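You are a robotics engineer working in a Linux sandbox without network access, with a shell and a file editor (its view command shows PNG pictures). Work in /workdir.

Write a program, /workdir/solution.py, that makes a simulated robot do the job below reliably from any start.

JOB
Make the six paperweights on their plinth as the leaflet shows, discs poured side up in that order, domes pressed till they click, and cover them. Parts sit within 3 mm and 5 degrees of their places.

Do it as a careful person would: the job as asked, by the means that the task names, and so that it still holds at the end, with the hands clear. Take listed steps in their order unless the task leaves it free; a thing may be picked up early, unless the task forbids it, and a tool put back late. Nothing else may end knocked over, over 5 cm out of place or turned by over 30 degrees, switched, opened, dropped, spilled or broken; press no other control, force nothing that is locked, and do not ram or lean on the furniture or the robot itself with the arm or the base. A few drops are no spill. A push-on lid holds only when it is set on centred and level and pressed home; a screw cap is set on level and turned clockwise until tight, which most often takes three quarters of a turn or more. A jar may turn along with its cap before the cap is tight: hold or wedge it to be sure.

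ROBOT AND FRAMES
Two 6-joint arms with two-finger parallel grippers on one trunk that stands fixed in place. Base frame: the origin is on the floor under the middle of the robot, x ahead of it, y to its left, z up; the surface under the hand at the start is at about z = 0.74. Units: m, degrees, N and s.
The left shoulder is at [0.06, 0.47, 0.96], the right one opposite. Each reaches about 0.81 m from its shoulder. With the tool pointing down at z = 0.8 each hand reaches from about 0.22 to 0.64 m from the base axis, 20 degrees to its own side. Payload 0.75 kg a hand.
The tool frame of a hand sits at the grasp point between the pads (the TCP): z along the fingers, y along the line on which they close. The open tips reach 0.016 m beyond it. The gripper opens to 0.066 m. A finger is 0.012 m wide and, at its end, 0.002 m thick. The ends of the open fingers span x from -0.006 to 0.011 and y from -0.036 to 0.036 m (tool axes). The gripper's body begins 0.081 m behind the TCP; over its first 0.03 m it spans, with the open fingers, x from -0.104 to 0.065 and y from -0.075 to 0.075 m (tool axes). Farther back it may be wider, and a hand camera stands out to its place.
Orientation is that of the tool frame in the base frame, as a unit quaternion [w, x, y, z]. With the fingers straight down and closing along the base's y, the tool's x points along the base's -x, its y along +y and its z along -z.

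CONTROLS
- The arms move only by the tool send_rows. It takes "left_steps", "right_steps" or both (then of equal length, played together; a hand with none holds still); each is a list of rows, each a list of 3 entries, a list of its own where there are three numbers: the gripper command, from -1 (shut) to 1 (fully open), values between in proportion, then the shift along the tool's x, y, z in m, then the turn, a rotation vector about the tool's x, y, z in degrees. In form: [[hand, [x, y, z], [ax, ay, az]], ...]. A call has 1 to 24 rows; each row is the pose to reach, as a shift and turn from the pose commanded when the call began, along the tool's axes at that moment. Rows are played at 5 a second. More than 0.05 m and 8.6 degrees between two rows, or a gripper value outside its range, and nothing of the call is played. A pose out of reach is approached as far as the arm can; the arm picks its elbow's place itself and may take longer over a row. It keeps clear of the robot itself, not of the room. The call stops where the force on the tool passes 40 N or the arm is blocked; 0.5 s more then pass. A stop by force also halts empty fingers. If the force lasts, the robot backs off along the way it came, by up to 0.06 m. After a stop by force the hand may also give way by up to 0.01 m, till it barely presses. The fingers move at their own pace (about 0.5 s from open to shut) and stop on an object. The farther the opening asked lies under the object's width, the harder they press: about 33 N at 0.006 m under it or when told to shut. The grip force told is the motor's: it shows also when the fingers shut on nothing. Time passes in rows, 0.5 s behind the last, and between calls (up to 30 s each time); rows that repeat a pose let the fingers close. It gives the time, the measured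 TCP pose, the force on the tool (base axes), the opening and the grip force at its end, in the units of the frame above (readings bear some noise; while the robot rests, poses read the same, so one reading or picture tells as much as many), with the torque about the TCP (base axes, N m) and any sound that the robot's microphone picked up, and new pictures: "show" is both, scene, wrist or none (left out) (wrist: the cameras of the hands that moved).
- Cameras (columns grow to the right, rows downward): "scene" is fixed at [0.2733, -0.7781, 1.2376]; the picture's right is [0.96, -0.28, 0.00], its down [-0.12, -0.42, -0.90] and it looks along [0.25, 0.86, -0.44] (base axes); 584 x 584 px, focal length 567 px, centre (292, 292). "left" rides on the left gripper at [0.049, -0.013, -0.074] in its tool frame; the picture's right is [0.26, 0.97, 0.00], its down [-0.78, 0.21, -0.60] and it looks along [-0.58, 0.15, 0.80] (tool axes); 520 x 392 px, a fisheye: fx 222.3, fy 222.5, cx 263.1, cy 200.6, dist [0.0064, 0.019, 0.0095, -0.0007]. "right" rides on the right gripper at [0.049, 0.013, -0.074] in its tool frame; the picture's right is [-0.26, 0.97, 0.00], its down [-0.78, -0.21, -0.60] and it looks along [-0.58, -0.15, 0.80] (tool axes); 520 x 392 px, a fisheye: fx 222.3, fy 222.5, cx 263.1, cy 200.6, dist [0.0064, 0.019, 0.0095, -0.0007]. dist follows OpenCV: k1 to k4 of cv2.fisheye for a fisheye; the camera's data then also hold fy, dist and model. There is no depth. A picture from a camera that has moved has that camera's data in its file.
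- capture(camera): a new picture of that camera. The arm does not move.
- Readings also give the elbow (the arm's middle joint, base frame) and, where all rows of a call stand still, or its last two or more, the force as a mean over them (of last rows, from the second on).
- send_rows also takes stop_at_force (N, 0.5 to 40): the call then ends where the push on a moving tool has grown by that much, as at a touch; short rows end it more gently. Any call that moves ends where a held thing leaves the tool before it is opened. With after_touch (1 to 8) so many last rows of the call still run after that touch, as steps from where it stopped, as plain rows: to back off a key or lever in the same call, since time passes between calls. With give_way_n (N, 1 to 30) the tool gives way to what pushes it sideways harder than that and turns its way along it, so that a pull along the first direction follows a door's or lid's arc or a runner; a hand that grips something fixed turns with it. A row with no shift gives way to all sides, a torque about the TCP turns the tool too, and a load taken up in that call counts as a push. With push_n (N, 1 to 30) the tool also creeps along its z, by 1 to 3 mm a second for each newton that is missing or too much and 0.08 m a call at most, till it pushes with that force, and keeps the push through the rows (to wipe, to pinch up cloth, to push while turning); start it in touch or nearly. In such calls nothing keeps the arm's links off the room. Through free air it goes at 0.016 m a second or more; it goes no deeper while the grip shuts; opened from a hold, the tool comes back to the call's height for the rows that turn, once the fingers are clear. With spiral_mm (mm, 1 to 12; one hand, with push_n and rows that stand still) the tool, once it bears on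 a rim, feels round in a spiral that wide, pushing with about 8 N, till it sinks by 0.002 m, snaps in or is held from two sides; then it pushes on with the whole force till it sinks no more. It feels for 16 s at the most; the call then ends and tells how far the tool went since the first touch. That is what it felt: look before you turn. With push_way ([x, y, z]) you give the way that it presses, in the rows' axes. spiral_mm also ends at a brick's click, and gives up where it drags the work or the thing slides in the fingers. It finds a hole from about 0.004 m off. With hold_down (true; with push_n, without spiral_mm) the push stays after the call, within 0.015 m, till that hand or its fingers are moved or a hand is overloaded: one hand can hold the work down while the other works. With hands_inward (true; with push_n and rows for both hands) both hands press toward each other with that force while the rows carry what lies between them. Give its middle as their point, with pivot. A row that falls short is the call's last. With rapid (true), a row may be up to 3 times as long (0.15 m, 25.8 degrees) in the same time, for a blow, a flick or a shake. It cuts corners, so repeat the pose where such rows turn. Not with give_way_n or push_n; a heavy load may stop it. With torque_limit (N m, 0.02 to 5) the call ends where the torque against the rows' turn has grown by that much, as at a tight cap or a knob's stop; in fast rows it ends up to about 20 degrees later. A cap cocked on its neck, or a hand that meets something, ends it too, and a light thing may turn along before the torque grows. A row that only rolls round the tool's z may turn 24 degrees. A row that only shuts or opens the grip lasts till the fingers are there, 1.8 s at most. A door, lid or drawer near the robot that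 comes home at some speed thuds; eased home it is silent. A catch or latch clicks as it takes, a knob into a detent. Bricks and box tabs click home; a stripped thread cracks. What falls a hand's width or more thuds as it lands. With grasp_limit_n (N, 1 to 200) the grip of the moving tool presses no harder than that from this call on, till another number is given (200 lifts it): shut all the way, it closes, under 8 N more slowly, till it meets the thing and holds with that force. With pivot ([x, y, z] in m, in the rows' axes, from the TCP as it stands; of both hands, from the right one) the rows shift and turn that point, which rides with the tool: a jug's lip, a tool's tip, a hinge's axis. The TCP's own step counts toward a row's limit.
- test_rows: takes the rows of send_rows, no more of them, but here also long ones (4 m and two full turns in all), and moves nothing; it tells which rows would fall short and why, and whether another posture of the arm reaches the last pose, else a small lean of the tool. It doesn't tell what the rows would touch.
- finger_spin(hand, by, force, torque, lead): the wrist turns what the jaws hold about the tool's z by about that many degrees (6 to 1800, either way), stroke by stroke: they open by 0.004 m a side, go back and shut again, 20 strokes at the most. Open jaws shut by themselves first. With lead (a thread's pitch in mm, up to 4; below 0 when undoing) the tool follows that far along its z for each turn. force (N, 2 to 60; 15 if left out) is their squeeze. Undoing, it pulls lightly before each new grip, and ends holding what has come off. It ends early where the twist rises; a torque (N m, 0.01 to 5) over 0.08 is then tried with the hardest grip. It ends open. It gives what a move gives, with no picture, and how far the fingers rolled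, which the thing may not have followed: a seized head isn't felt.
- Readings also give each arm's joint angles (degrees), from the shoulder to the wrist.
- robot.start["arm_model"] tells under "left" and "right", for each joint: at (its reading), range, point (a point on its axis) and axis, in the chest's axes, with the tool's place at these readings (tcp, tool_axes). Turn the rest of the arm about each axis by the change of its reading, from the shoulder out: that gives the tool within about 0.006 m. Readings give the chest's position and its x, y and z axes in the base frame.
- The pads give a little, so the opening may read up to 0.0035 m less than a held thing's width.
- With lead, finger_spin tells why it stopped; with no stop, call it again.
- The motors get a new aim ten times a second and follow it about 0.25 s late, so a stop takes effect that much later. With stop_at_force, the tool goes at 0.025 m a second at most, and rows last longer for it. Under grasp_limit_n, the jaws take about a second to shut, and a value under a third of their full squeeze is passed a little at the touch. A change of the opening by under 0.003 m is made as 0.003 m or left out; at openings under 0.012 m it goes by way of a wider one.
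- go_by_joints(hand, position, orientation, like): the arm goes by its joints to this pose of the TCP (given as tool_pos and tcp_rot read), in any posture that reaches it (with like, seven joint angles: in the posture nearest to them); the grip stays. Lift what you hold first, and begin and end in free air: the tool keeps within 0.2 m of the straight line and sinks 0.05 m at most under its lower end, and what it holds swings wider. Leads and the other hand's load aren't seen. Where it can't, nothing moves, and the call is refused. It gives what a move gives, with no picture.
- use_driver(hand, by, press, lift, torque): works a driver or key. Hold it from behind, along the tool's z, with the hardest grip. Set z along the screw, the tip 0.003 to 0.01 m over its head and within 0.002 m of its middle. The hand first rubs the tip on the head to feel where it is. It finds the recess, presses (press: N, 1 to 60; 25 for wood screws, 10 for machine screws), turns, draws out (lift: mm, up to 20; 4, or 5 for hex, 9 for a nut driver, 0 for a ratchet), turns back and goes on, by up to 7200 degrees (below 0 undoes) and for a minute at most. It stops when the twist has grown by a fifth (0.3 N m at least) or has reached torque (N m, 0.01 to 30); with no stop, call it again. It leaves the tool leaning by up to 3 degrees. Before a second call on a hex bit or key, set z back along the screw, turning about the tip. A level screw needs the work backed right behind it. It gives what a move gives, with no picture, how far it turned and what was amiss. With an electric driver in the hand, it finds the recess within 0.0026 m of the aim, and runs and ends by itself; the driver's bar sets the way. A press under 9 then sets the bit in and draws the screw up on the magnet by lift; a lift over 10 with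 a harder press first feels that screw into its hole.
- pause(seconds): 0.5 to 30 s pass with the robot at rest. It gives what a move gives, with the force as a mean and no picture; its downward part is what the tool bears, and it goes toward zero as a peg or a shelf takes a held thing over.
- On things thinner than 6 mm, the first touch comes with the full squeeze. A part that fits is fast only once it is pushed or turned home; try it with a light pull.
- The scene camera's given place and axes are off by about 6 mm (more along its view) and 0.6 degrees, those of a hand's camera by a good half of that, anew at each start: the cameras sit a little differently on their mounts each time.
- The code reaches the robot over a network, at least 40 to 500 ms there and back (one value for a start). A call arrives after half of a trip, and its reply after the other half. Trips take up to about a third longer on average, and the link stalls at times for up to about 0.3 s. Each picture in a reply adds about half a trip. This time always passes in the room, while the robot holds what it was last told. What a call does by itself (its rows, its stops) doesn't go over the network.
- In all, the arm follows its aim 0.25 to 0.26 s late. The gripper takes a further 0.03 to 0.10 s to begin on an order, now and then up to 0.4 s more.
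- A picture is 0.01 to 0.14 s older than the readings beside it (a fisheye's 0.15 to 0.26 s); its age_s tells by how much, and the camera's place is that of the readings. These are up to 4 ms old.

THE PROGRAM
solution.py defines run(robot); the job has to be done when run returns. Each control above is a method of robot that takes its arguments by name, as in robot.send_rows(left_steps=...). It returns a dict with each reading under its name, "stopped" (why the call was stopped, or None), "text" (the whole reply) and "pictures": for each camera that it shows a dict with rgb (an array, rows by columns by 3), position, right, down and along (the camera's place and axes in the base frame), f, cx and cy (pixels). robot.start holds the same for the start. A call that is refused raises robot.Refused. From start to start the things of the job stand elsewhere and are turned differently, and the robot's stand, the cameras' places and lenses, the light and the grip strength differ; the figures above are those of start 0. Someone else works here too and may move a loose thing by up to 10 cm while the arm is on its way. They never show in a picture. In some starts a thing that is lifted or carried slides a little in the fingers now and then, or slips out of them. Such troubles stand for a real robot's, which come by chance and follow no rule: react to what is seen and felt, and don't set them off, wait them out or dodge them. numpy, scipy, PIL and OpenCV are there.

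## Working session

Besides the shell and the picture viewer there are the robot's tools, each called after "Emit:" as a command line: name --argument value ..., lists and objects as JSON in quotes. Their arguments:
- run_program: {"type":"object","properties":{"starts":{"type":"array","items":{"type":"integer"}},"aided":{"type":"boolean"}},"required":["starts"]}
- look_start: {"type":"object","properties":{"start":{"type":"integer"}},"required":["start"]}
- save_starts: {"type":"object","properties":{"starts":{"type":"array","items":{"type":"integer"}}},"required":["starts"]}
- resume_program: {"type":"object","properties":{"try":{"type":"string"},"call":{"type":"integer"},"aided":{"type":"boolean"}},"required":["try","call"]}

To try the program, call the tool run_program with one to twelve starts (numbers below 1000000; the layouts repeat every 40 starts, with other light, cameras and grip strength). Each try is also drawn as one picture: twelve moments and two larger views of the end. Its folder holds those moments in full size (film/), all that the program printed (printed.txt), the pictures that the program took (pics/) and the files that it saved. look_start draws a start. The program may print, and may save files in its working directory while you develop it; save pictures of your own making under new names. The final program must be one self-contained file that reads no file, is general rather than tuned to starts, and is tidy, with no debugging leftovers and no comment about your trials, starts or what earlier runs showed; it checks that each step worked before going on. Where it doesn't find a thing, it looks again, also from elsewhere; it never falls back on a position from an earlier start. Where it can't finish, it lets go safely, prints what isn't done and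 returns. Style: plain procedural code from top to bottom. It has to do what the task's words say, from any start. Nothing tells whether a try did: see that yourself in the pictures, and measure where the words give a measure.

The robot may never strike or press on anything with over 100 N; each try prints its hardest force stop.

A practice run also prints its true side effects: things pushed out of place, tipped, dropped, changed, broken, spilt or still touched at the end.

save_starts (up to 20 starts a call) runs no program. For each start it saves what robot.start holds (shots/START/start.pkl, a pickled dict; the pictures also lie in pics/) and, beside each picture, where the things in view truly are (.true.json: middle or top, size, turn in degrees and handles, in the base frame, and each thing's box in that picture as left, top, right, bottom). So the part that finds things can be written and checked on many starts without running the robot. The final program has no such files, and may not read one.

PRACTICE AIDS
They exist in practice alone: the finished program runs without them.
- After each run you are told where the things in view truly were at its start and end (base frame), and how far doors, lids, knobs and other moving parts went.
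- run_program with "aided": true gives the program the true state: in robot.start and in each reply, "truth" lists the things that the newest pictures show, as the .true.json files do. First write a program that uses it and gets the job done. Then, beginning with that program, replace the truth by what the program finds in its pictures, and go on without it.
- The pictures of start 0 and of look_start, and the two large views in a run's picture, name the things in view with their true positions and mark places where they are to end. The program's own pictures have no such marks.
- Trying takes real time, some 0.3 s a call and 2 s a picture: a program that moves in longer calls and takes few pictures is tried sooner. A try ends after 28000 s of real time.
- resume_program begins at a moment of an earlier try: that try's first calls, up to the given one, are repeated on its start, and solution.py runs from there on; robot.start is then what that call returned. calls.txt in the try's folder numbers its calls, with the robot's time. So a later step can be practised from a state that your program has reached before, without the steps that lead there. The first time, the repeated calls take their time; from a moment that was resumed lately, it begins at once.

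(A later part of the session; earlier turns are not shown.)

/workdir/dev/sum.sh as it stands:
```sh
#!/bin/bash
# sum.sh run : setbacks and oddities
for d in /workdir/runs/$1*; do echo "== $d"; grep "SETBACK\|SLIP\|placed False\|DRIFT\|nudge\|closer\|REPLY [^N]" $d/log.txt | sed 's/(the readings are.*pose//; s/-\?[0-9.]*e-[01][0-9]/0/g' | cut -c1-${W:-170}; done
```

Emit:
run_program --starts '[80,84,86,87,88,89,90,91,93,95,96,97]'

```text
start 80: the program ran to its end; ended at 818 s after 379 calls; force stops 0; side effects: none; picture: runs/051_start80/film.png
truly, at the start (base frame, m): slate plinth middle [0.523, 0.032, 0.752], turned 6.0 degrees; metal setting middle [0.453, 0.274, 0.758], turned -90.0 degrees; teal poured disc middle [0.443, -0.295, 0.759], turned -88.0 degrees; metal setting middle [0.418, 0.2, 0.758], turned -96.0 degrees; orange poured disc middle [0.501, -0.293, 0.759], turned -88.0 degrees; metal setting middle [0.525, 0.274, 0.758], turned -90.0 degrees; purple poured disc middle [0.439, -0.171, 0.759], turned -88.0 degrees; metal setting middle [0.525, 0.202, 0.758], turned -90.0 degrees; yellow poured disc middle [0.499, -0.231, 0.759], turned -88.0 degrees; metal setting middle [0.597, 0.274, 0.758], turned -90.0 degrees; blue poured disc middle [0.496, -0.169, 0.759], turned -88.0 degrees; metal setting middle [0.597, 0.202, 0.758], turned -90.0 degrees; pink poured disc middle [0.441, -0.233, 0.759], turned -88.0 degrees; clear cover middle [0.624, -0.227, 0.784], turned -88.0 degrees; glass dome middle [0.416, 0.413, 0.76], turned 28.0 degrees; glass dome middle [0.453, 0.346, 0.76], turned -90.0 degrees
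truly, at the end (base frame, m): slate plinth middle [0.347, 0.023, 0.752], turned 9.0 degrees; metal setting middle [0.277, 0.045, 0.77], turned -128.0 degrees; teal poured disc middle [0.416, 0.0, 0.775], turned -60.0 degrees; metal setting middle [0.343, 0.055, 0.77], turned -113.0 degrees; orange poured disc middle [0.353, -0.01, 0.775], turned -50.0 degrees; metal setting middle [0.407, 0.065, 0.77], turned -119.0 degrees; purple poured disc middle [0.287, -0.019, 0.775], turned -61.0 degrees; metal setting middle [0.287, -0.02, 0.77], turned -123.0 degrees; yellow poured disc middle [0.408, 0.066, 0.775], turned -61.0 degrees; metal setting middle [0.353, -0.01, 0.77], turned -128.0 degrees; blue poured disc middle [0.343, 0.055, 0.775], turned -63.0 degrees; metal setting middle [0.416, 0.0, 0.77], turned -119.0 degrees; pink poured disc middle [0.277, 0.046, 0.775], turned -53.0 degrees; clear cover middle [0.347, 0.024, 0.791], turned 9.0 degrees; glass dome middle [0.277, 0.045, 0.784], turned -31.0 degrees; glass dome middle [0.343, 0.055, 0.784], turned -134.0 degrees

start 84: the program ran to its end; ended at 862 s after 380 calls; force stops 0; side effects: none; picture: runs/051_start84/film.png
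truly, at the start (base frame, m): slate plinth middle [0.488, -0.052, 0.752], turned -2.0 degrees; metal setting middle [0.483, 0.231, 0.758], turned 106.0 degrees; teal poured disc middle [0.483, -0.341, 0.759], turned -96.0 degrees; metal setting middle [0.498, 0.152, 0.758], turned -90.0 degrees; orange poured disc middle [0.541, -0.348, 0.759], turned -96.0 degrees; metal setting middle [0.569, 0.225, 0.758], turned -90.0 degrees; purple poured disc middle [0.497, -0.218, 0.759], turned -96.0 degrees; metal setting middle [0.57, 0.153, 0.758], turned -90.0 degrees; yellow poured disc middle [0.547, -0.286, 0.759], turned -96.0 degrees; metal setting middle [0.641, 0.225, 0.758], turned -90.0 degrees; blue poured disc middle [0.554, -0.224, 0.759], turned -96.0 degrees; metal setting middle [0.652, 0.142, 0.758], turned -66.0 degrees; pink poured disc middle [0.49, -0.28, 0.759], turned -96.0 degrees; clear cover middle [0.672, -0.3, 0.784], turned -96.0 degrees; glass dome middle [0.496, 0.368, 0.76], turned -90.0 degrees; glass dome middle [0.497, 0.296, 0.76], turned -90.0 degrees
truly, at the end (base frame, m): slate plinth middle [0.335, -0.01, 0.752], turned -7.0 degrees; metal setting middle [0.398, -0.053, 0.77], turned 72.0 degrees; teal poured disc middle [0.274, 0.03, 0.775], turned -48.0 degrees; metal setting middle [0.332, -0.044, 0.77], turned -117.0 degrees; orange poured disc middle [0.341, 0.021, 0.775], turned -51.0 degrees; metal setting middle [0.267, -0.035, 0.77], turned -132.0 degrees; metal setting middle [0.406, 0.013, 0.77], turned -109.0 degrees; yellow poured disc middle [0.267, -0.035, 0.775], turned -55.0 degrees; metal setting middle [0.34, 0.021, 0.77], turned -124.0 degrees; blue poured disc middle [0.332, -0.045, 0.775], turned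 -56.0 degrees; metal setting middle [0.274, 0.03, 0.77], turned -102.0 degrees; pink poured disc middle [0.397, -0.053, 0.775], turned -69.0 degrees; clear cover middle [0.336, -0.011, 0.791], turned -7.0 degrees; glass dome middle [0.398, -0.053, 0.784], turned -132.0 degrees; glass dome middle [0.332, -0.044, 0.784], turned -129.0 degrees; glass dome middle [0.267, -0.035, 0.784], turned -145.0 degrees

start 86: the program ran to its end; ended at 849 s after 363 calls; force stops 0; side effects: none; picture: runs/051_start86/film.png
truly, at the start (base frame, m): slate plinth middle [0.477, 0.003, 0.752], turned -85.0 degrees; metal setting middle [0.413, 0.28, 0.758], turned -153.0 degrees; teal poured disc middle [0.44, -0.311, 0.759], turned -89.0 degrees; metal setting middle [0.444, 0.21, 0.758], turned -164.0 degrees; orange poured disc middle [0.498, -0.309, 0.759], turned -89.0 degrees; metal setting middle [0.497, 0.284, 0.758], turned -72.0 degrees; purple poured disc middle [0.438, -0.187, 0.759], turned -89.0 degrees; metal setting middle [0.523, 0.21, 0.758], turned -85.0 degrees; yellow poured disc middle [0.497, -0.248, 0.759], turned -89.0 degrees; metal setting middle [0.588, 0.288, 0.758], turned -85.0 degrees; blue poured disc middle [0.496, -0.186, 0.759], turned -89.0 degrees; metal setting middle [0.607, 0.194, 0.758], turned 152.0 degrees; pink poured disc middle [0.439, -0.249, 0.759], turned -89.0 degrees; clear cover middle [0.622, -0.245, 0.784], turned -89.0 degrees; glass dome middle [0.432, 0.418, 0.76], turned -85.0 degrees; glass dome middle [0.438, 0.347, 0.76], turned -85.0 degrees
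truly, at the end (base frame, m): slate plinth middle [0.321, 0.009, 0.752], turned -82.0 degrees; metal setting middle [0.297, -0.062, 0.77], turned 170.0 degrees; teal poured disc middle [0.346, 0.077, 0.775], turned -50.0 degrees; metal setting middle [0.29, 0.004, 0.77], turned 167.0 degrees; orange poured disc middle [0.353, 0.012, 0.775], turned -60.0 degrees; metal setting middle [0.28, 0.068, 0.77], turned -116.0 degrees; purple poured disc middle [0.364, -0.054, 0.775], turned -72.0 degrees; metal setting middle [0.364, -0.053, 0.77], turned -117.0 degrees; yellow poured disc middle [0.28, 0.068, 0.775], turned -52.0 degrees; metal setting middle [0.354, 0.012, 0.77], turned -128.0 degrees; blue poured disc middle [0.29, 0.004, 0.775], turned -57.0 degrees; metal setting middle [0.346, 0.078, 0.77], turned 127.0 degrees; pink poured disc middle [0.297, -0.062, 0.775], turned -57.0 degrees; clear cover middle [0.322, 0.009, 0.791], turned -82.0 degrees; glass dome middle [0.297, -0.062, 0.784], turned -138.0 degrees; glass dome middle [0.29, 0.004, 0.784], turned -133.0 degrees

start 87: the program ran to its end; ended at 1144 s after 482 calls; force stops 1, the hardest at 40 N; side effects: none; picture: runs/051_start87/film.png
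truly, at the start (base frame, m): slate plinth middle [0.526, 0.005, 0.752], turned 10.0 degrees; metal setting middle [0.432, 0.278, 0.758], turned 128.0 degrees; teal poured disc middle [0.434, -0.318, 0.759], turned -93.0 degrees; metal setting middle [0.429, 0.192, 0.758], turned 74.0 degrees; orange poured disc middle [0.492, -0.32, 0.759], turned -93.0 degrees; metal setting middle [0.525, 0.274, 0.758], turned -90.0 degrees; purple poured disc middle [0.44, -0.194, 0.759], turned -93.0 degrees; metal setting middle [0.549, 0.195, 0.758], turned 122.0 degrees; yellow poured disc middle [0.495, -0.259, 0.759], turned -93.0 degrees; metal setting middle [0.597, 0.274, 0.758], turned -90.0 degrees; blue poured disc middle [0.498, -0.197, 0.759], turned -93.0 degrees; metal setting middle [0.642, 0.211, 0.756], turned -32.0 degrees; pink poured disc middle [0.437, -0.256, 0.759], turned -93.0 degrees; clear cover middle [0.62, -0.264, 0.784], turned -93.0 degrees; glass dome middle [0.434, 0.41, 0.76], turned 81.0 degrees; glass dome middle [0.453, 0.346, 0.76], turned -90.0 degrees
truly, at the end (base frame, m): slate plinth middle [0.337, -0.004, 0.752], turned 19.0 degrees; metal setting middle [0.263, 0.005, 0.77], turned 98.0 degrees; teal poured disc middle [0.414, -0.012, 0.778], turned -58.0 degrees; metal setting middle [0.324, 0.027, 0.772], turned 76.0 degrees; orange poured disc middle [0.347, -0.035, 0.775], turned -51.0 degrees; metal setting middle [0.39, 0.048, 0.77], turned -117.0 degrees; purple poured disc middle [0.286, -0.055, 0.775], turned -68.0 degrees; metal setting middle [0.286, -0.055, 0.77], turned 96.0 degrees; yellow poured disc middle [0.389, 0.047, 0.775], turned -59.0 degrees; metal setting middle [0.347, -0.035, 0.77], turned -123.0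 degrees; blue poured disc middle [0.325, 0.028, 0.777], turned -42.0 degrees; metal setting middle [0.414, -0.011, 0.772], turned -79.0 degrees; clear cover middle [0.336, -0.004, 0.791], turned 19.0 degrees; glass dome middle [0.263, 0.005, 0.784], turned 32.0 degrees; glass dome middle [0.326, 0.027, 0.786], turned -108.0 degrees; glass dome middle [0.39, 0.048, 0.784], turned -127.0 degrees

start 88: the program ran to its end; ended at 821 s after 391 calls; force stops 0; side effects: none; picture: runs/051_start88/film.png
truly, at the start (base frame, m): slate plinth middle [0.52, -0.047, 0.752], turned -87.0 degrees; metal setting middle [0.503, 0.224, 0.758], turned -90.0 degrees; teal poured disc middle [0.49, -0.357, 0.759], turned -90.0 degrees; metal setting middle [0.503, 0.152, 0.758], turned -90.0 degrees; orange poured disc middle [0.548, -0.357, 0.759], turned -90.0 degrees; metal setting middle [0.575, 0.224, 0.758], turned -90.0 degrees; purple poured disc middle [0.49, -0.233, 0.759], turned -90.0 degrees; metal setting middle [0.575, 0.152, 0.758], turned -90.0 degrees; yellow poured disc middle [0.548, -0.295, 0.759], turned -90.0 degrees; metal setting middle [0.647, 0.224, 0.758], turned -90.0 degrees; blue poured disc middle [0.548, -0.233, 0.759], turned -90.0 degrees; metal setting middle [0.697, 0.133, 0.755], turned 133.0 degrees; pink poured disc middle [0.49, -0.295, 0.759], turned -90.0 degrees; clear cover middle [0.673, -0.295, 0.784], turned -90.0 degrees; glass dome middle [0.503, 0.368, 0.76], turned -90.0 degrees; glass dome middle [0.503, 0.296, 0.76], turned -90.0 degrees
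truly, at the end (base frame, m): slate plinth middle [0.294, -0.007, 0.752], turned -90.0 degrees; metal setting middle [0.262, -0.075, 0.77], turned -127.0 degrees; teal poured disc middle [0.325, 0.058, 0.775], turned -41.0 degrees; metal setting middle [0.261, -0.009, 0.77], turned -121.0 degrees; orange poured disc middle [0.328, -0.008, 0.775], turned -14.0 degrees; metal setting middle [0.261, 0.058, 0.77], turned -127.0 degrees; purple poured disc middle [0.329, -0.074, 0.775], turned -3.0 degrees; metal setting middle [0.329, -0.074, 0.77], turned -123.0 degrees; yellow poured disc middle [0.262, 0.058, 0.775], turned -44.0 degrees; metal setting middle [0.328, -0.008, 0.77], turned -127.0 degrees; blue poured disc middle [0.26, -0.008, 0.775], turned -50.0 degrees; metal setting middle [0.326, 0.058, 0.77], turned 123.0 degrees; pink poured disc middle [0.262, -0.074, 0.775], turned -48.0 degrees; clear cover middle [0.294, -0.007, 0.791], turned -90.0 degrees; glass dome middle [0.262, -0.075, 0.784], turned -149.0 degrees; glass dome middle [0.261, -0.009, 0.784], turned -137.0 degrees

start 89: the program ran to its end; ended at 905 s after 435 calls; force stops 0; side effects: none; picture: runs/051_start89/film.png
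truly, at the start (base frame, m): slate plinth middle [0.526, 0.084, 0.752], turned 153.0 degrees; metal setting middle [0.43, 0.322, 0.758], turned 104.0 degrees; teal poured disc middle [0.439, -0.269, 0.759], turned -92.0 degrees; metal setting middle [0.419, 0.253, 0.758], turned 125.0 degrees; orange poured disc middle [0.497, -0.271, 0.759], turned -92.0 degrees; metal setting middle [0.525, 0.324, 0.758], turned -90.0 degrees; purple poured disc middle [0.444, -0.145, 0.759], turned -92.0 degrees; metal setting middle [0.525, 0.252, 0.758], turned -90.0 degrees; yellow poured disc middle [0.499, -0.209, 0.759], turned -92.0 degrees; metal setting middle [0.597, 0.324, 0.758], turned -90.0 degrees; blue poured disc middle [0.502, -0.147, 0.759], turned -92.0 degrees; metal setting middle [0.618, 0.244, 0.758], turned -55.0 degrees; pink poured disc middle [0.441, -0.207, 0.759], turned -92.0 degrees; clear cover middle [0.624, -0.214, 0.784], turned -92.0 degrees; glass dome middle [0.453, 0.468, 0.76], turned -90.0 degrees; glass dome middle [0.43, 0.402, 0.76], turned -65.0 degrees
truly, at the end (base frame, m): slate plinth middle [0.353, 0.011, 0.752], turned 156.0 degrees; metal setting middle [0.307, 0.066, 0.77], turned 72.0 degrees; teal poured disc middle [0.307, 0.066, 0.775], turned -45.0 degrees; metal setting middle [0.399, -0.048, 0.77], turned 106.0 degrees; orange poured disc middle [0.366, 0.039, 0.775], turned -49.0 degrees; metal setting middle [0.34, -0.02, 0.77], turned -132.0 degrees; purple poured disc middle [0.428, 0.014, 0.775], turned -78.0 degrees; metal setting middle [0.28, 0.006, 0.77], turned -125.0 degrees; yellow poured disc middle [0.279, 0.005, 0.775], turned -50.0 degrees; metal setting middle [0.428, 0.014, 0.77], turned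 -131.0 degrees; blue poured disc middle [0.34, -0.02, 0.775], turned -68.0 degrees; metal setting middle [0.366, 0.039, 0.77], turned -85.0 degrees; pink poured disc middle [0.399, -0.048, 0.775], turned -70.0 degrees; clear cover middle [0.353, 0.01, 0.791], turned -24.0 degrees; glass dome middle [0.34, -0.02, 0.784], turned -149.0 degrees; glass dome middle [0.399, -0.048, 0.784], turned -111.0 degrees

start 90: the program ran to its end; ended at 995 s after 428 calls; force stops 0; side effects: none; picture: runs/051_start90/film.png
truly, at the start (base frame, m): slate plinth middle [0.491, 0.001, 0.752], turned -19.0 degrees; metal setting middle [0.441, 0.278, 0.758], turned -30.0 degrees; teal poured disc middle [0.438, -0.329, 0.759], turned -92.0 degrees; metal setting middle [0.421, 0.202, 0.758], turned 41.0 degrees; orange poured disc middle [0.496, -0.331, 0.759], turned -92.0 degrees; metal setting middle [0.531, 0.261, 0.758], turned -2.0 degrees; purple poured disc middle [0.443, -0.205, 0.759], turned -92.0 degrees; metal setting middle [0.525, 0.202, 0.758], turned -90.0 degrees; yellow poured disc middle [0.498, -0.269, 0.759], turned -92.0 degrees; metal setting middle [0.597, 0.274, 0.758], turned -90.0 degrees; blue poured disc middle [0.501, -0.207, 0.759], turned -92.0 degrees; metal setting middle [0.605, 0.173, 0.758], turned 28.0 degrees; pink poured disc middle [0.44, -0.267, 0.759], turned -92.0 degrees; clear cover middle [0.623, -0.273, 0.784], turned -92.0 degrees; glass dome middle [0.453, 0.418, 0.76], turned -90.0 degrees; glass dome middle [0.453, 0.346, 0.76], turned -90.0 degrees
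truly, at the end (base frame, m): slate plinth middle [0.35, 0.004, 0.752], turned -16.0 degrees; metal setting middle [0.404, -0.048, 0.77], turned -59.0 degrees; teal poured disc middle [0.297, 0.052, 0.775], turned -55.0 degrees; metal setting middle [0.341, -0.029, 0.77], turned 17.0 degrees; orange poured disc middle [0.359, 0.034, 0.775], turned -36.0 degrees; metal setting middle [0.278, -0.01, 0.77], turned -28.0 degrees; purple poured disc middle [0.423, 0.015, 0.775], turned -86.0 degrees; metal setting middle [0.423, 0.015, 0.77], turned -112.0 degrees; yellow poured disc middle [0.278, -0.011, 0.775], turned -59.0 degrees; metal setting middle [0.36, 0.034, 0.77], turned -129.0 degrees; blue poured disc middle [0.341, -0.03, 0.775], turned -64.0 degrees; metal setting middle [0.297, 0.053, 0.77], turned -5.0 degrees; pink poured disc middle [0.405, -0.048, 0.775], turned -70.0 degrees; clear cover middle [0.35, 0.004, 0.791], turned -17.0 degrees; glass dome middle [0.404, -0.048, 0.784], turned -137.0 degrees; glass dome middle [0.341, -0.029, 0.784], turned -134.0 degrees

start 91: the program ran to its end; ended at 821 s after 404 calls; force stops 0; side effects: none; picture: runs/051_start91/film.png
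truly, at the start (base frame, m): slate plinth middle [0.468, -0.035, 0.752], turned -63.0 degrees; metal setting middle [0.455, 0.221, 0.758], turned -87.0 degrees; teal poured disc middle [0.435, -0.36, 0.759], turned -93.0 degrees; metal setting middle [0.459, 0.15, 0.758], turned -87.0 degrees; orange poured disc middle [0.493, -0.364, 0.759], turned -93.0 degrees; metal setting middle [0.527, 0.225, 0.758], turned -87.0 degrees; purple poured disc middle [0.443, -0.237, 0.759], turned -93.0 degrees; metal setting middle [0.531, 0.153, 0.758], turned -87.0 degrees; yellow poured disc middle [0.497, -0.302, 0.759], turned -93.0 degrees; metal setting middle [0.599, 0.229, 0.758], turned -87.0 degrees; blue poured disc middle [0.501, -0.24, 0.759], turned -93.0 degrees; metal setting middle [0.635, 0.127, 0.758], turned 22.0 degrees; pink poured disc middle [0.439, -0.298, 0.759], turned -93.0 degrees; clear cover middle [0.622, -0.309, 0.784], turned -93.0 degrees; glass dome middle [0.447, 0.365, 0.76], turned -87.0 degrees; glass dome middle [0.451, 0.293, 0.76], turned -87.0 degrees
truly, at the end (base frame, m): slate plinth middle [0.35, -0.011, 0.752], turned -64.0 degrees; metal setting middle [0.349, -0.086, 0.77], turned -116.0 degrees; teal poured disc middle [0.35, 0.062, 0.775], turned -51.0 degrees; metal setting middle [0.32, -0.026, 0.77], turned -106.0 degrees; orange poured disc middle [0.381, 0.003, 0.775], turned -51.0 degrees; metal setting middle [0.293, 0.033, 0.77], turned -121.0 degrees; purple poured disc middle [0.41, -0.056, 0.775], turned -61.0 degrees; metal setting middle [0.41, -0.056, 0.77], turned -122.0 degrees; yellow poured disc middle [0.292, 0.034, 0.775], turned -64.0 degrees; metal setting middle [0.381, 0.003, 0.77], turned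 -121.0 degrees; blue poured disc middle [0.32, -0.026, 0.775], turned -60.0 degrees; metal setting middle [0.35, 0.062, 0.77], turned -4.0 degrees; pink poured disc middle [0.349, -0.086, 0.775], turned -65.0 degrees; clear cover middle [0.349, -0.009, 0.791], turned -64.0 degrees; glass dome middle [0.349, -0.086, 0.784], turned -134.0 degrees; glass dome middle [0.32, -0.026, 0.784], turned -123.0 degrees

start 93: the program ran to its end; ended at 907 s after 439 calls; force stops 0; side effects: none; picture: runs/051_start93/film.png
truly, at the start (base frame, m): slate plinth middle [0.569, 0.007, 0.752], turned -79.0 degrees; metal setting middle [0.553, 0.274, 0.758], turned -90.0 degrees; teal poured disc middle [0.54, -0.307, 0.759], turned -90.0 degrees; metal setting middle [0.553, 0.202, 0.758], turned -90.0 degrees; orange poured disc middle [0.598, -0.307, 0.759], turned -90.0 degrees; metal setting middle [0.625, 0.274, 0.758], turned -90.0 degrees; purple poured disc middle [0.54, -0.183, 0.759], turned -90.0 degrees; metal setting middle [0.628, 0.188, 0.758], turned -61.0 degrees; yellow poured disc middle [0.598, -0.245, 0.759], turned -90.0 degrees; metal setting middle [0.697, 0.274, 0.758], turned -90.0 degrees; blue poured disc middle [0.598, -0.183, 0.759], turned -90.0 degrees; metal setting middle [0.697, 0.202, 0.758], turned -90.0 degrees; pink poured disc middle [0.54, -0.245, 0.759], turned -90.0 degrees; clear cover middle [0.723, -0.245, 0.784], turned -90.0 degrees; glass dome middle [0.529, 0.399, 0.76], turned 10.0 degrees; glass dome middle [0.537, 0.332, 0.76], turned 178.0 degrees
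truly, at the end (base frame, m): slate plinth middle [0.344, 0.007, 0.752], turned -56.0 degrees; metal setting middle [0.353, -0.068, 0.77], turned -130.0 degrees; teal poured disc middle [0.335, 0.079, 0.775], turned -47.0 degrees; metal setting middle [0.318, -0.012, 0.77], turned -121.0 degrees; orange poured disc middle [0.371, 0.024, 0.775], turned -44.0 degrees; metal setting middle [0.28, 0.042, 0.77], turned -134.0 degrees; purple poured disc middle [0.408, -0.03, 0.775], turned -38.0 degrees; metal setting middle [0.409, -0.029, 0.77], turned -91.0 degrees; yellow poured disc middle [0.279, 0.042, 0.775], turned -46.0 degrees; metal setting middle [0.371, 0.024, 0.77], turned -130.0 degrees; metal setting middle [0.335, 0.08, 0.77], turned -124.0 degrees; pink poured disc middle [0.353, -0.067, 0.775], turned -61.0 degrees; clear cover middle [0.344, 0.006, 0.791], turned -56.0 degrees; glass dome middle [0.353, -0.068, 0.784], turned -41.0 degrees; glass dome middle [0.318, -0.012, 0.784], turned 133.0 degrees; glass dome middle [0.409, -0.029, 0.784], turned 129.0 degrees

start 95: the program ran to its end; ended at 885 s after 399 calls; force stops 0; side effects: none; picture: runs/051_start95/film.png
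truly, at the start (base frame, m): slate plinth middle [0.576, 0.02, 0.752], turned 58.0 degrees; metal setting middle [0.514, 0.258, 0.758], turned -3.0 degrees; teal poured disc middle [0.49, -0.307, 0.759], turned -90.0 degrees; metal setting middle [0.503, 0.202, 0.758], turned -90.0 degrees; orange poured disc middle [0.548, -0.307, 0.759], turned -90.0 degrees; metal setting middle [0.575, 0.274, 0.758], turned -90.0 degrees; purple poured disc middle [0.49, -0.183, 0.759], turned -90.0 degrees; metal setting middle [0.575, 0.202, 0.758], turned -90.0 degrees; yellow poured disc middle [0.548, -0.245, 0.759], turned -90.0 degrees; metal setting middle [0.647, 0.274, 0.758], turned -90.0 degrees; blue poured disc middle [0.548, -0.183, 0.759], turned -90.0 degrees; metal setting middle [0.647, 0.202, 0.758], turned -90.0 degrees; pink poured disc middle [0.49, -0.245, 0.759], turned -90.0 degrees; clear cover middle [0.673, -0.245, 0.784], turned -90.0 degrees; glass dome middle [0.458, 0.427, 0.758], turned -36.0 degrees; glass dome middle [0.508, 0.322, 0.76], turned 11.0 degrees
truly, at the end (base frame, m): slate plinth middle [0.333, 0.007, 0.752], turned 57.0 degrees; metal setting middle [0.27, -0.032, 0.77], turned -28.0 degrees; teal poured disc middle [0.397, 0.042, 0.775], turned -59.0 degrees; metal setting middle [0.306, 0.023, 0.77], turned -114.0 degrees; orange poured disc middle [0.363, -0.01, 0.775], turned -56.0 degrees; metal setting middle [0.342, 0.08, 0.77], turned -130.0 degrees; purple poured disc middle [0.325, -0.069, 0.775], turned 6.0 degrees; metal setting middle [0.325, -0.068, 0.77], turned -132.0 degrees; yellow poured disc middle [0.341, 0.079, 0.775], turned -60.0 degrees; metal setting middle [0.362, -0.011, 0.77], turned -128.0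 degrees; blue poured disc middle [0.306, 0.023, 0.775], turned -11.0 degrees; metal setting middle [0.397, 0.043, 0.77], turned -122.0 degrees; pink poured disc middle [0.27, -0.032, 0.775], turned -51.0 degrees; clear cover middle [0.333, 0.008, 0.791], turned -123.0 degrees; glass dome middle [0.27, -0.032, 0.784], turned -94.0 degrees; glass dome middle [0.306, 0.023, 0.784], turned -29.0 degrees

start 96: the program ran to its end; ended at 827 s after 398 calls; force stops 0; side effects: none; picture: runs/051_start96/film.png
truly, at the start (base frame, m): slate plinth middle [0.557, 0.021, 0.752], turned -122.0 degrees; metal setting middle [0.492, 0.275, 0.758], turned 125.0 degrees; teal poured disc middle [0.49, -0.307, 0.759], turned -90.0 degrees; metal setting middle [0.503, 0.202, 0.758], turned -90.0 degrees; orange poured disc middle [0.548, -0.307, 0.759], turned -90.0 degrees; metal setting middle [0.575, 0.274, 0.758], turned -90.0 degrees; purple poured disc middle [0.49, -0.183, 0.759], turned -90.0 degrees; metal setting middle [0.575, 0.202, 0.758], turned -90.0 degrees; yellow poured disc middle [0.548, -0.245, 0.759], turned -90.0 degrees; metal setting middle [0.647, 0.274, 0.758], turned -90.0 degrees; blue poured disc middle [0.548, -0.183, 0.759], turned -90.0 degrees; metal setting middle [0.647, 0.202, 0.758], turned -90.0 degrees; pink poured disc middle [0.49, -0.245, 0.759], turned -90.0 degrees; clear cover middle [0.673, -0.245, 0.784], turned -90.0 degrees; glass dome middle [0.458, 0.427, 0.758], turned -114.0 degrees; glass dome middle [0.47, 0.351, 0.76], turned -144.0 degrees
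truly, at the end (base frame, m): slate plinth middle [0.333, 0.005, 0.752], turned -122.0 degrees; metal setting middle [0.27, -0.034, 0.77], turned 85.0 degrees; teal poured disc middle [0.397, 0.042, 0.775], turned -52.0 degrees; metal setting middle [0.306, 0.022, 0.77], turned -119.0 degrees; orange poured disc middle [0.362, -0.015, 0.775], turned -51.0 degrees; metal setting middle [0.327, -0.069, 0.77], turned -135.0 degrees; purple poured disc middle [0.328, -0.07, 0.775], turned -67.0 degrees; metal setting middle [0.341, 0.077, 0.77], turned -115.0 degrees; yellow poured disc middle [0.341, 0.077, 0.775], turned -51.0 degrees; metal setting middle [0.362, -0.014, 0.77], turned -126.0 degrees; blue poured disc middle [0.306, 0.022, 0.775], turned -47.0 degrees; metal setting middle [0.397, 0.042, 0.77], turned -116.0 degrees; pink poured disc middle [0.27, -0.034, 0.775], turned -52.0 degrees; clear cover middle [0.333, 0.005, 0.791], turned -122.0 degrees; glass dome middle [0.27, -0.034, 0.784], turned -174.0 degrees; glass dome middle [0.306, 0.022, 0.784], turned 169.0 degrees

start 97: the program ran to its end; ended at 960 s after 416 calls; force stops 0; side effects: none; picture: runs/051_start97/film.png
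truly, at the start (base frame, m): slate plinth middle [0.528, 0.017, 0.752], turned -50.0 degrees; metal setting middle [0.453, 0.274, 0.758], turned -90.0 degrees; teal poured disc middle [0.44, -0.307, 0.759], turned -90.0 degrees; metal setting middle [0.453, 0.202, 0.758], turned -90.0 degrees; orange poured disc middle [0.498, -0.307, 0.759], turned -90.0 degrees; metal setting middle [0.525, 0.274, 0.758], turned -90.0 degrees; purple poured disc middle [0.44, -0.183, 0.759], turned -90.0 degrees; metal setting middle [0.525, 0.202, 0.758], turned -90.0 degrees; yellow poured disc middle [0.498, -0.245, 0.759], turned -90.0 degrees; metal setting middle [0.597, 0.274, 0.758], turned -90.0 degrees; blue poured disc middle [0.498, -0.183, 0.759], turned -90.0 degrees; metal setting middle [0.597, 0.202, 0.758], turned -90.0 degrees; pink poured disc middle [0.44, -0.245, 0.759], turned -90.0 degrees; clear cover middle [0.623, -0.245, 0.784], turned -90.0 degrees; glass dome middle [0.45, 0.435, 0.76], turned 26.0 degrees; glass dome middle [0.453, 0.346, 0.76], turned -90.0 degrees
truly, at the end (base frame, m): slate plinth middle [0.341, 0.008, 0.752], turned -41.0 degrees; metal setting middle [0.369, -0.061, 0.77], turned -123.0 degrees; teal poured disc middle [0.312, 0.075, 0.775], turned -49.0 degrees; metal setting middle [0.319, -0.018, 0.77], turned -105.0 degrees; orange poured disc middle [0.363, 0.033, 0.775], turned -58.0 degrees; metal setting middle [0.269, 0.026, 0.77], turned -128.0 degrees; purple poured disc middle [0.413, -0.01, 0.775], turned -84.0 degrees; metal setting middle [0.413, -0.01, 0.77], turned -109.0 degrees; yellow poured disc middle [0.269, 0.026, 0.775], turned -45.0 degrees; metal setting middle [0.363, 0.032, 0.77], turned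 -126.0 degrees; blue poured disc middle [0.319, -0.018, 0.775], turned -37.0 degrees; metal setting middle [0.313, 0.075, 0.77], turned -120.0 degrees; pink poured disc middle [0.369, -0.061, 0.775], turned -74.0 degrees; clear cover middle [0.341, 0.01, 0.791], turned -41.0 degrees; glass dome middle [0.369, -0.061, 0.784], turned -30.0 degrees; glass dome middle [0.319, -0.018, 0.784], turned -136.0 degrees
```

```bash
cd /workdir; W=150 bash dev/sum.sh 051 | grep -v "^c[0-9]* v[0-9]* closer\|another grip" | awk 'BEGIN{n=0} /^==/{n=0} {n++; if(n<22)print}'
```

```text
== /workdir/runs/051_start80
c241 v87 REPLY stopped in row 6 (left hand): the held thing left the tool; the commanded pose is now the measured one (stopped in row 6 (left hand): t
c241 v87 SLIP [430.5 285.6 833.4]
== /workdir/runs/051_start84
== /workdir/runs/051_start86
c68 v26 REPLY stopped in row 5 (left hand): the held thing left the tool; the commanded pose is now the measured one (stopped in row 5 (left hand): th
c68 v26 SLIP [468.9 253.9 834.9]
== /workdir/runs/051_start87
c383 v122 SETBACK the fingers do not get down beside the knob
c391 v126 DRIFT [-0.10 -12.4 25.4 -3.14 -11.9 -4.91]
c393 v127 DRIFT [-1.98 -1.37 -0.18 -0.00 2.14 -1.69]
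c395 v128 DRIFT [-1.36 -3.02 3.53 -0.51 -1.10 -2.60]
c396 v129 DRIFT [-0.31 -4.47 6.06 -1.64 -4.17 -4.46]
c397 v130 DRIFT [-0.34 -4.92 9.21 -2.19 -5.13 -4.99]
c398 v131 DRIFT [-0.25 -6.97 2.46 1.29 -5.36 1.57]
c406 v133 REPLY stopped in row 5 (right hand): the force on the tool passed its limit at 40 N  is now the measured one) (12.4 15.7 2.0)
c407 v134 DRIFT [1.34 -5.77 7.28 1.61 -9.57 -2.75]
c408 v135 DRIFT [0.20 -8.56 6.01 -0.62 -11.5 -3.35]
c410 v136 DRIFT [-0.22 -1.81 2.08 1.19 -0.76 -3.14]
c411 v137 DRIFT [0.20 -9.98 18.6 -1.69 -8.63 -7.10]
c412 v138 DRIFT [0.09 -9.61 -0.41 0.27 -8.06 2.52]
c416 v138 DRIFT [-0.17 1.11 -2.55 0.28 0.86 0.41]
c417 v138 DRIFT [-0.38 -1.61 2.84 0.31 -1.28 -1.22]
c422 v143 SETBACK the plinth is not where it was seen
c453 v158 DRIFT [0.12 -0.15 0.03 -2.93 -0.14 3.27]
c454 v158 DRIFT [-0.15 -0.10 0.04 3.00 -0.14 -3.41]
c455 v158 DRIFT [0.10 -0.08 0.05 -1.58 -0.04 1.83]
== /workdir/runs/051_start88
== /workdir/runs/051_start89
c114 v44 SETBACK the setting does not go in
== /workdir/runs/051_start90
c131 v51 SETBACK the setting does not go in
== /workdir/runs/051_start91
c169 v62 SETBACK the fingers do not get down beside the disc
== /workdir/runs/051_start93
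c14 v3 REPLY stopped in row 1 (left hand): the held thing left the tool; the commanded pose is now the measured one (stopped in row 1 (left hand): the
c107 v36 REPLY stopped in row 5 (left hand): the held thing left the tool; the commanded pose is now the measured one (stopped in row 5 (left hand): t
c107 v36 SLIP [331.3 280.1 834.2]
c303 v96 REPLY stopped in row 9 (left hand): the held thing left the tool; the commanded pose is now the measured one (stopped in row 9 (left hand): t
c303 v96 SLIP [511.4 247.8 833.7]
== /workdir/runs/051_start95
== /workdir/runs/051_start96
c130 v48 DRIFT [-0.08 -0.57 1.70 0.13 -0.55 -0.08]
c335 v109 SETBACK the dome is not where it was seen
== /workdir/runs/051_start97
c287 v95 REPLY stopped in row 7 (left hand): the held thing left the tool; the commanded pose is now the measured one (stopped in row 7 (left hand): t
c287 v95 SLIP [481.2 347.0 835.3]
c388 v119 REPLY stopped in row 8 (right hand): the held thing left the tool; the commanded pose is now the measured one (stopped in row 8 (right hand)
c388 v119 SETBACK a part slipped from the fingers
c391 v121 SETBACK the cover is not where it was seen
```

```bash
cd /workdir; grep "=====\|placed\| foot" runs/051_start87/log.txt | sed 's/-\?[0-9.]*e-[01][0-9]/0/g' | cut -c1-150
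```

```text
c41 v13 ===== setting pink
c56 v19 placed True setting pink setting (0.598 172 [-0.36 -0.89 -0.38] 0) (0.59 171 [-0.45 -0.73 -0.42] 0.456)
c56 v19    foot 0.579 172 [-0.01 1.10 0.00]
c56 v19 ===== setting blue
c71 v25 placed True setting blue setting (0.587 171 [-0.10 -0.80 -0.54] 0) (0.58 172 [-0.23 -0.86 -0.42] 1.3)
c71 v25    foot 0.567 171 [-0.19 0.93 0.00]
c71 v25 ===== setting yellow
c84 v30 placed True setting yellow setting (0.6 172 [0.78 -0.46 -0.37] 0) (0.601 170 [0.38 -0.44 -0.47] 1.8)
c84 v30    foot 0.582 172 [-0.86 0.25 0.00]
c84 v30 ===== setting purple
c97 v35 placed True setting purple setting (0.586 172 [0.84 -0.23 -0.75] 0) (0.585 172 [0.50 0.13 -1.22] 1.2)
c97 v35    foot 0.543 171 [-0.91 0.21 0.00]
c97 v35 ===== setting orange
c122 v45 placed True setting orange setting (0.565 172 [0.22 -0.23 -0.59] 0) (0.586 171 [0.01 -0.43 -0.80] 1.2)
c122 v45    foot 0.535 172 [-0.33 0.41 0.00]
c122 v45 ===== setting teal
c132 v50 ===== setting teal
c150 v55 placed True setting teal setting (0.605 170 [0.11 -0.51 -0.79] 0) (0.604 170 [-0.56 -0.36 -1.27] 3.3)
c150 v55    foot 0.564 170 [-0.57 0.56 0.00]
c151 v55 ===== disc pink
c157 v58    foot 0.468 98 [0.11 0.75 0.00]
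c161 v59    foot 0.425 86 [-0.18 0.97 0.00]
c163 v60    foot 0.495 55 [-0.42 -0.23 0.00]
c166 v61 placed True disc pink pink (0.867 44 [-0.34 0.13 0.38] 0) (0.868 44 [0.22 0.38 1.57] 1.5)
c166 v61    foot 0.443 149 [-0.50 0.07 0.00]
c166 v61 ===== disc blue
c174 v64    foot 0.442 113 [-0.08 0.56 0.00]
c179 v65    foot 0.546 49 [-0.94 -0.76 0.00]
c182 v66 placed True disc blue blue (0.603 44 [-0.63 -0.70 0.14] 0) (0.691 44 [-0.65 -0.98 2.54] 4.1)
c182 v66    foot 0.418 148 [-1.02 -0.42 0.00]
c182 v66 ===== disc yellow
c188 v69    foot 0.498 114 [-0.65 0.12 0.00]
c192 v70    foot 0.424 76 [-0.62 0.35 0.00]
c194 v71    foot 0.468 51 [-0.58 -1.19 0.00]
c197 v72 placed True disc yellow yellow (0.881 44 [0.09 -0.36 0.32] 0) (0.906 44 [0.56 0.07 1.41] 1.3)
c197 v72    foot 0.412 147 [-0.43 -1.09 0.00]
c197 v72 ===== disc purple
c203 v75    foot 0.486 116 [-0.81 0.11 0.00]
c207 v76    foot 0.448 47 [-0.67 -0.89 0.00]
c210 v77 placed True disc purple purple (0.881 44 [0.01 0.31 0.09] 0) (0.878 44 [0.59 0.65 1.26] 2.0)
c210 v77    foot 0.467 150 [-0.58 -0.92 0.00]
c210 v77 ===== disc orange
c219 v80    foot 0.504 111 [-0.32 0.49 0.00]
c223 v81    foot 0.545 47 [-0.33 0.24 0.00]
c226 v82 placed True disc orange orange (0.798 44 [-0.55 0.03 -0.35] 0) (0.746 44 [0.13 1.46 3.52] 4.9)
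c226 v82    foot 0.464 149 [-0.61 0.43 0.00]
c226 v82 ===== disc teal
c234 v85    foot 0.476 106 [-0.48 0.53 0.00]
c238 v86    foot 0.446 58 [-0.37 0.39 0.00]
c241 v87 placed True disc teal teal (0.814 44 [-0.55 -0.28 -0.20] 0) (0.828 44 [-0.20 -0.09 0.45] 1.7)
c241 v87    foot 0.464 149 [-0.66 0.24 0.00]
c242 v87 ===== dome pink
c255 v92 placed True dome pink dome (0.58 111 [0.10 1.55 0.66] 0) (0.606 111 [0.07 1.18 1.20] 1.7)
c263 v92 ===== dome blue
c278 v98 placed True dome blue dome (0.523 111 [-0.40 1.19 0.54] 0) (0.59 111 [0.13 0.39 2.26] 1.3)
c285 v98 ===== dome yellow
c298 v103 placed True dome yellow dome (0.536 111 [0.02 -0.22 0.77] 0) (0.566 111 [0.15 -0.46 1.36] 1.8)
c305 v103 ===== dome purple
c318 v108 placed True dome purple dome (0.578 111 [-0.31 -0.11 0.53] 0) (0.613 111 [-0.31 -0.41 1.15] 1.1)
c324 v108 ===== dome orange
c339 v113 placed True dome orange dome (0.527 111 [-0.74 1.38 0.84] 0) (0.563 111 [-0.59 0.89 1.47] 2.8)
c347 v113 ===== dome teal
c363 v119 placed True dome teal dome (0.549 112 [-1.19 2.16 0.23] 0) (0.571 111 [-0.78 2.04 0.77] 2.7)
c373 v119 ===== cover
c383 v122 ===== cover
c422 v143 ===== cover
```

```bash
cd /workdir; ls; wc -l src/*.py; grep -n "c37[0-9]\|c38[0-9]" runs/051_start87/log.txt | head -40
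```

```text
dev
pics
runs
shots
solution.py
src
start0
v
  164 src/a_head.py
  119 src/b_kin.py
  151 src/c_vision.py
  168 src/d_plinth.py
  143 src/e_parts.py
  192 src/f_motion.py
  131 src/g_plinth_steps.py
  437 src/h_parts_steps.py
  183 src/i_cover.py
   45 src/j_run.py
 1733 total
678:c370 v119 REPLY None (heard: snap) (4.2 -5.2 21.8)
679:c370 v119    miss [0.00 -0.15 0.40 0.02 -0.40 -0.07] [-0.07 -0.07 -0.43]
680:c370 v119 press 16 [1.87 -0.12 23.8] (4.2 -5.2 21.8)
681:c371 v119    miss [-0.06 -0.07 0.05 0.19 0.07 -0.00] [-0.27 0.05 0.47]
682:c373 v119    miss [0.13 -0.03 -0.15 -0.22 0.26 0.05] [-0.21 0.09 0.86]
683:c373 v119 ===== cover
684:c374 v119    miss [0.04 -0.03 0.14 0.05 -0.26 0.11] [0.44 0.60 -0.27]
685:c374 v120 survey knob ((knob [625.6 -267.3 804.2] 0.676))
686:c375 v120    miss [0.03 -0.30 0.43 0.04 -0.50 -0.04] [0.36 0.44 0.87]
687:c375 v121 cover knob 0.757 [625.0 -267.1 803.7] [0.85 0.95] 88.5 0.131 224 (0.274 0.191 0.182 0.217 0.209 0.215 0.22 0.218 0.653 0.652 0.647 0.213 0.233 0.203 0.203 0.22 0.208 0.275)
688:c376 v121    miss [0.04 0.18 -0.62 0.06 0.16 -0.26] [1.68 0.61 1.55]
689:c376 v122 hover knob  0.698 70 [0.87 0.35 0.73] [625.7 -266.8 805.2] tilt 0.601 (1.18e-15 8.0) 0.18
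690:c377 v122    miss [0.05 0.47 -0.48 -0.01 0.86 0.06] [-1.99 0.51 -2.65]
691:c378 v122    miss [0.01 -0.26 0.69 0.00 -0.01 -0.19] [-2.42 0.07 -1.07]
692:c379 v122    miss [-0.02 0.11 0.21 -0.00 0.04 0.30] [-1.37 -0.17 -2.32]
693:c380 v122    miss [-0.06 -0.32 0.01 0.00 -0.32 -0.01] [1.87 -0.63 3.44]
694:c381 v122    miss [0.02 0.02 0.32 -0.11 -0.12 -0.21] [-1.06 -0.19 -1.93]
695:c382 v122    miss [0.00 -0.43 -0.02 -0.01 -0.15 0.00] [1.66 -0.01 4.70]
696:c383 v122    miss [0.21 -0.08 0.38 -0.10 -0.61 0.21] [0.67 1.83 -1.08]
697:c383 v122 SETBACK the fingers do not get down beside the knob
698:c383 v122 ===== cover
699:c384 v122    miss [-0.07 0.18 -0.48 0.04 0.17 -0.11] [0.95 -0.53 0.93]
700:c384 v123 survey knob ((knob [625.5 -266.5 803.7] 0.755))
701:c385 v123    miss [0.12 -0.41 0.47 -0.01 -0.52 0.19] [0.48 1.22 1.93]
702:c385 v124 cover knob 0.752 [625.4 -267.1 804.2] [0.82 0.95] 88.5 0.262 225 (0.282 0.172 0.204 0.209 0.208 0.213 0.207 0.215 0.682 0.68 0.681 0.219 0.221 0.187 0.203 0.225 0.213 0.18)
703:c386 v124    miss [-0.02 -0.07 0.10 -0.19 -0.00 -0.10] [-0.40 -0.68 -0.16]
704:c386 v125 hover knob  0.62 92 [0.14 1.73 1.97] [625.4 -265.4 806.7] tilt 0.495 (75.5 8.5) 0.135
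705:c387 v125    miss [-0.25 0.08 -0.15 -0.08 0.44 -0.08] [-1.11 -2.43 -0.11]
706:c388 v125    miss [-0.05 0.18 -0.34 -0.01 0.46 -0.11] [-0.59 -0.19 0.04]
707:c389 v125 shut [0.02 -1.05 -0.23] 21.1 plan [5.58 0.95 16.4]
708:c389 v126    hangs 0.436 0.646 82 [5.77 -0.29 14.8] [-0.69 -0.14 -0.45]
```

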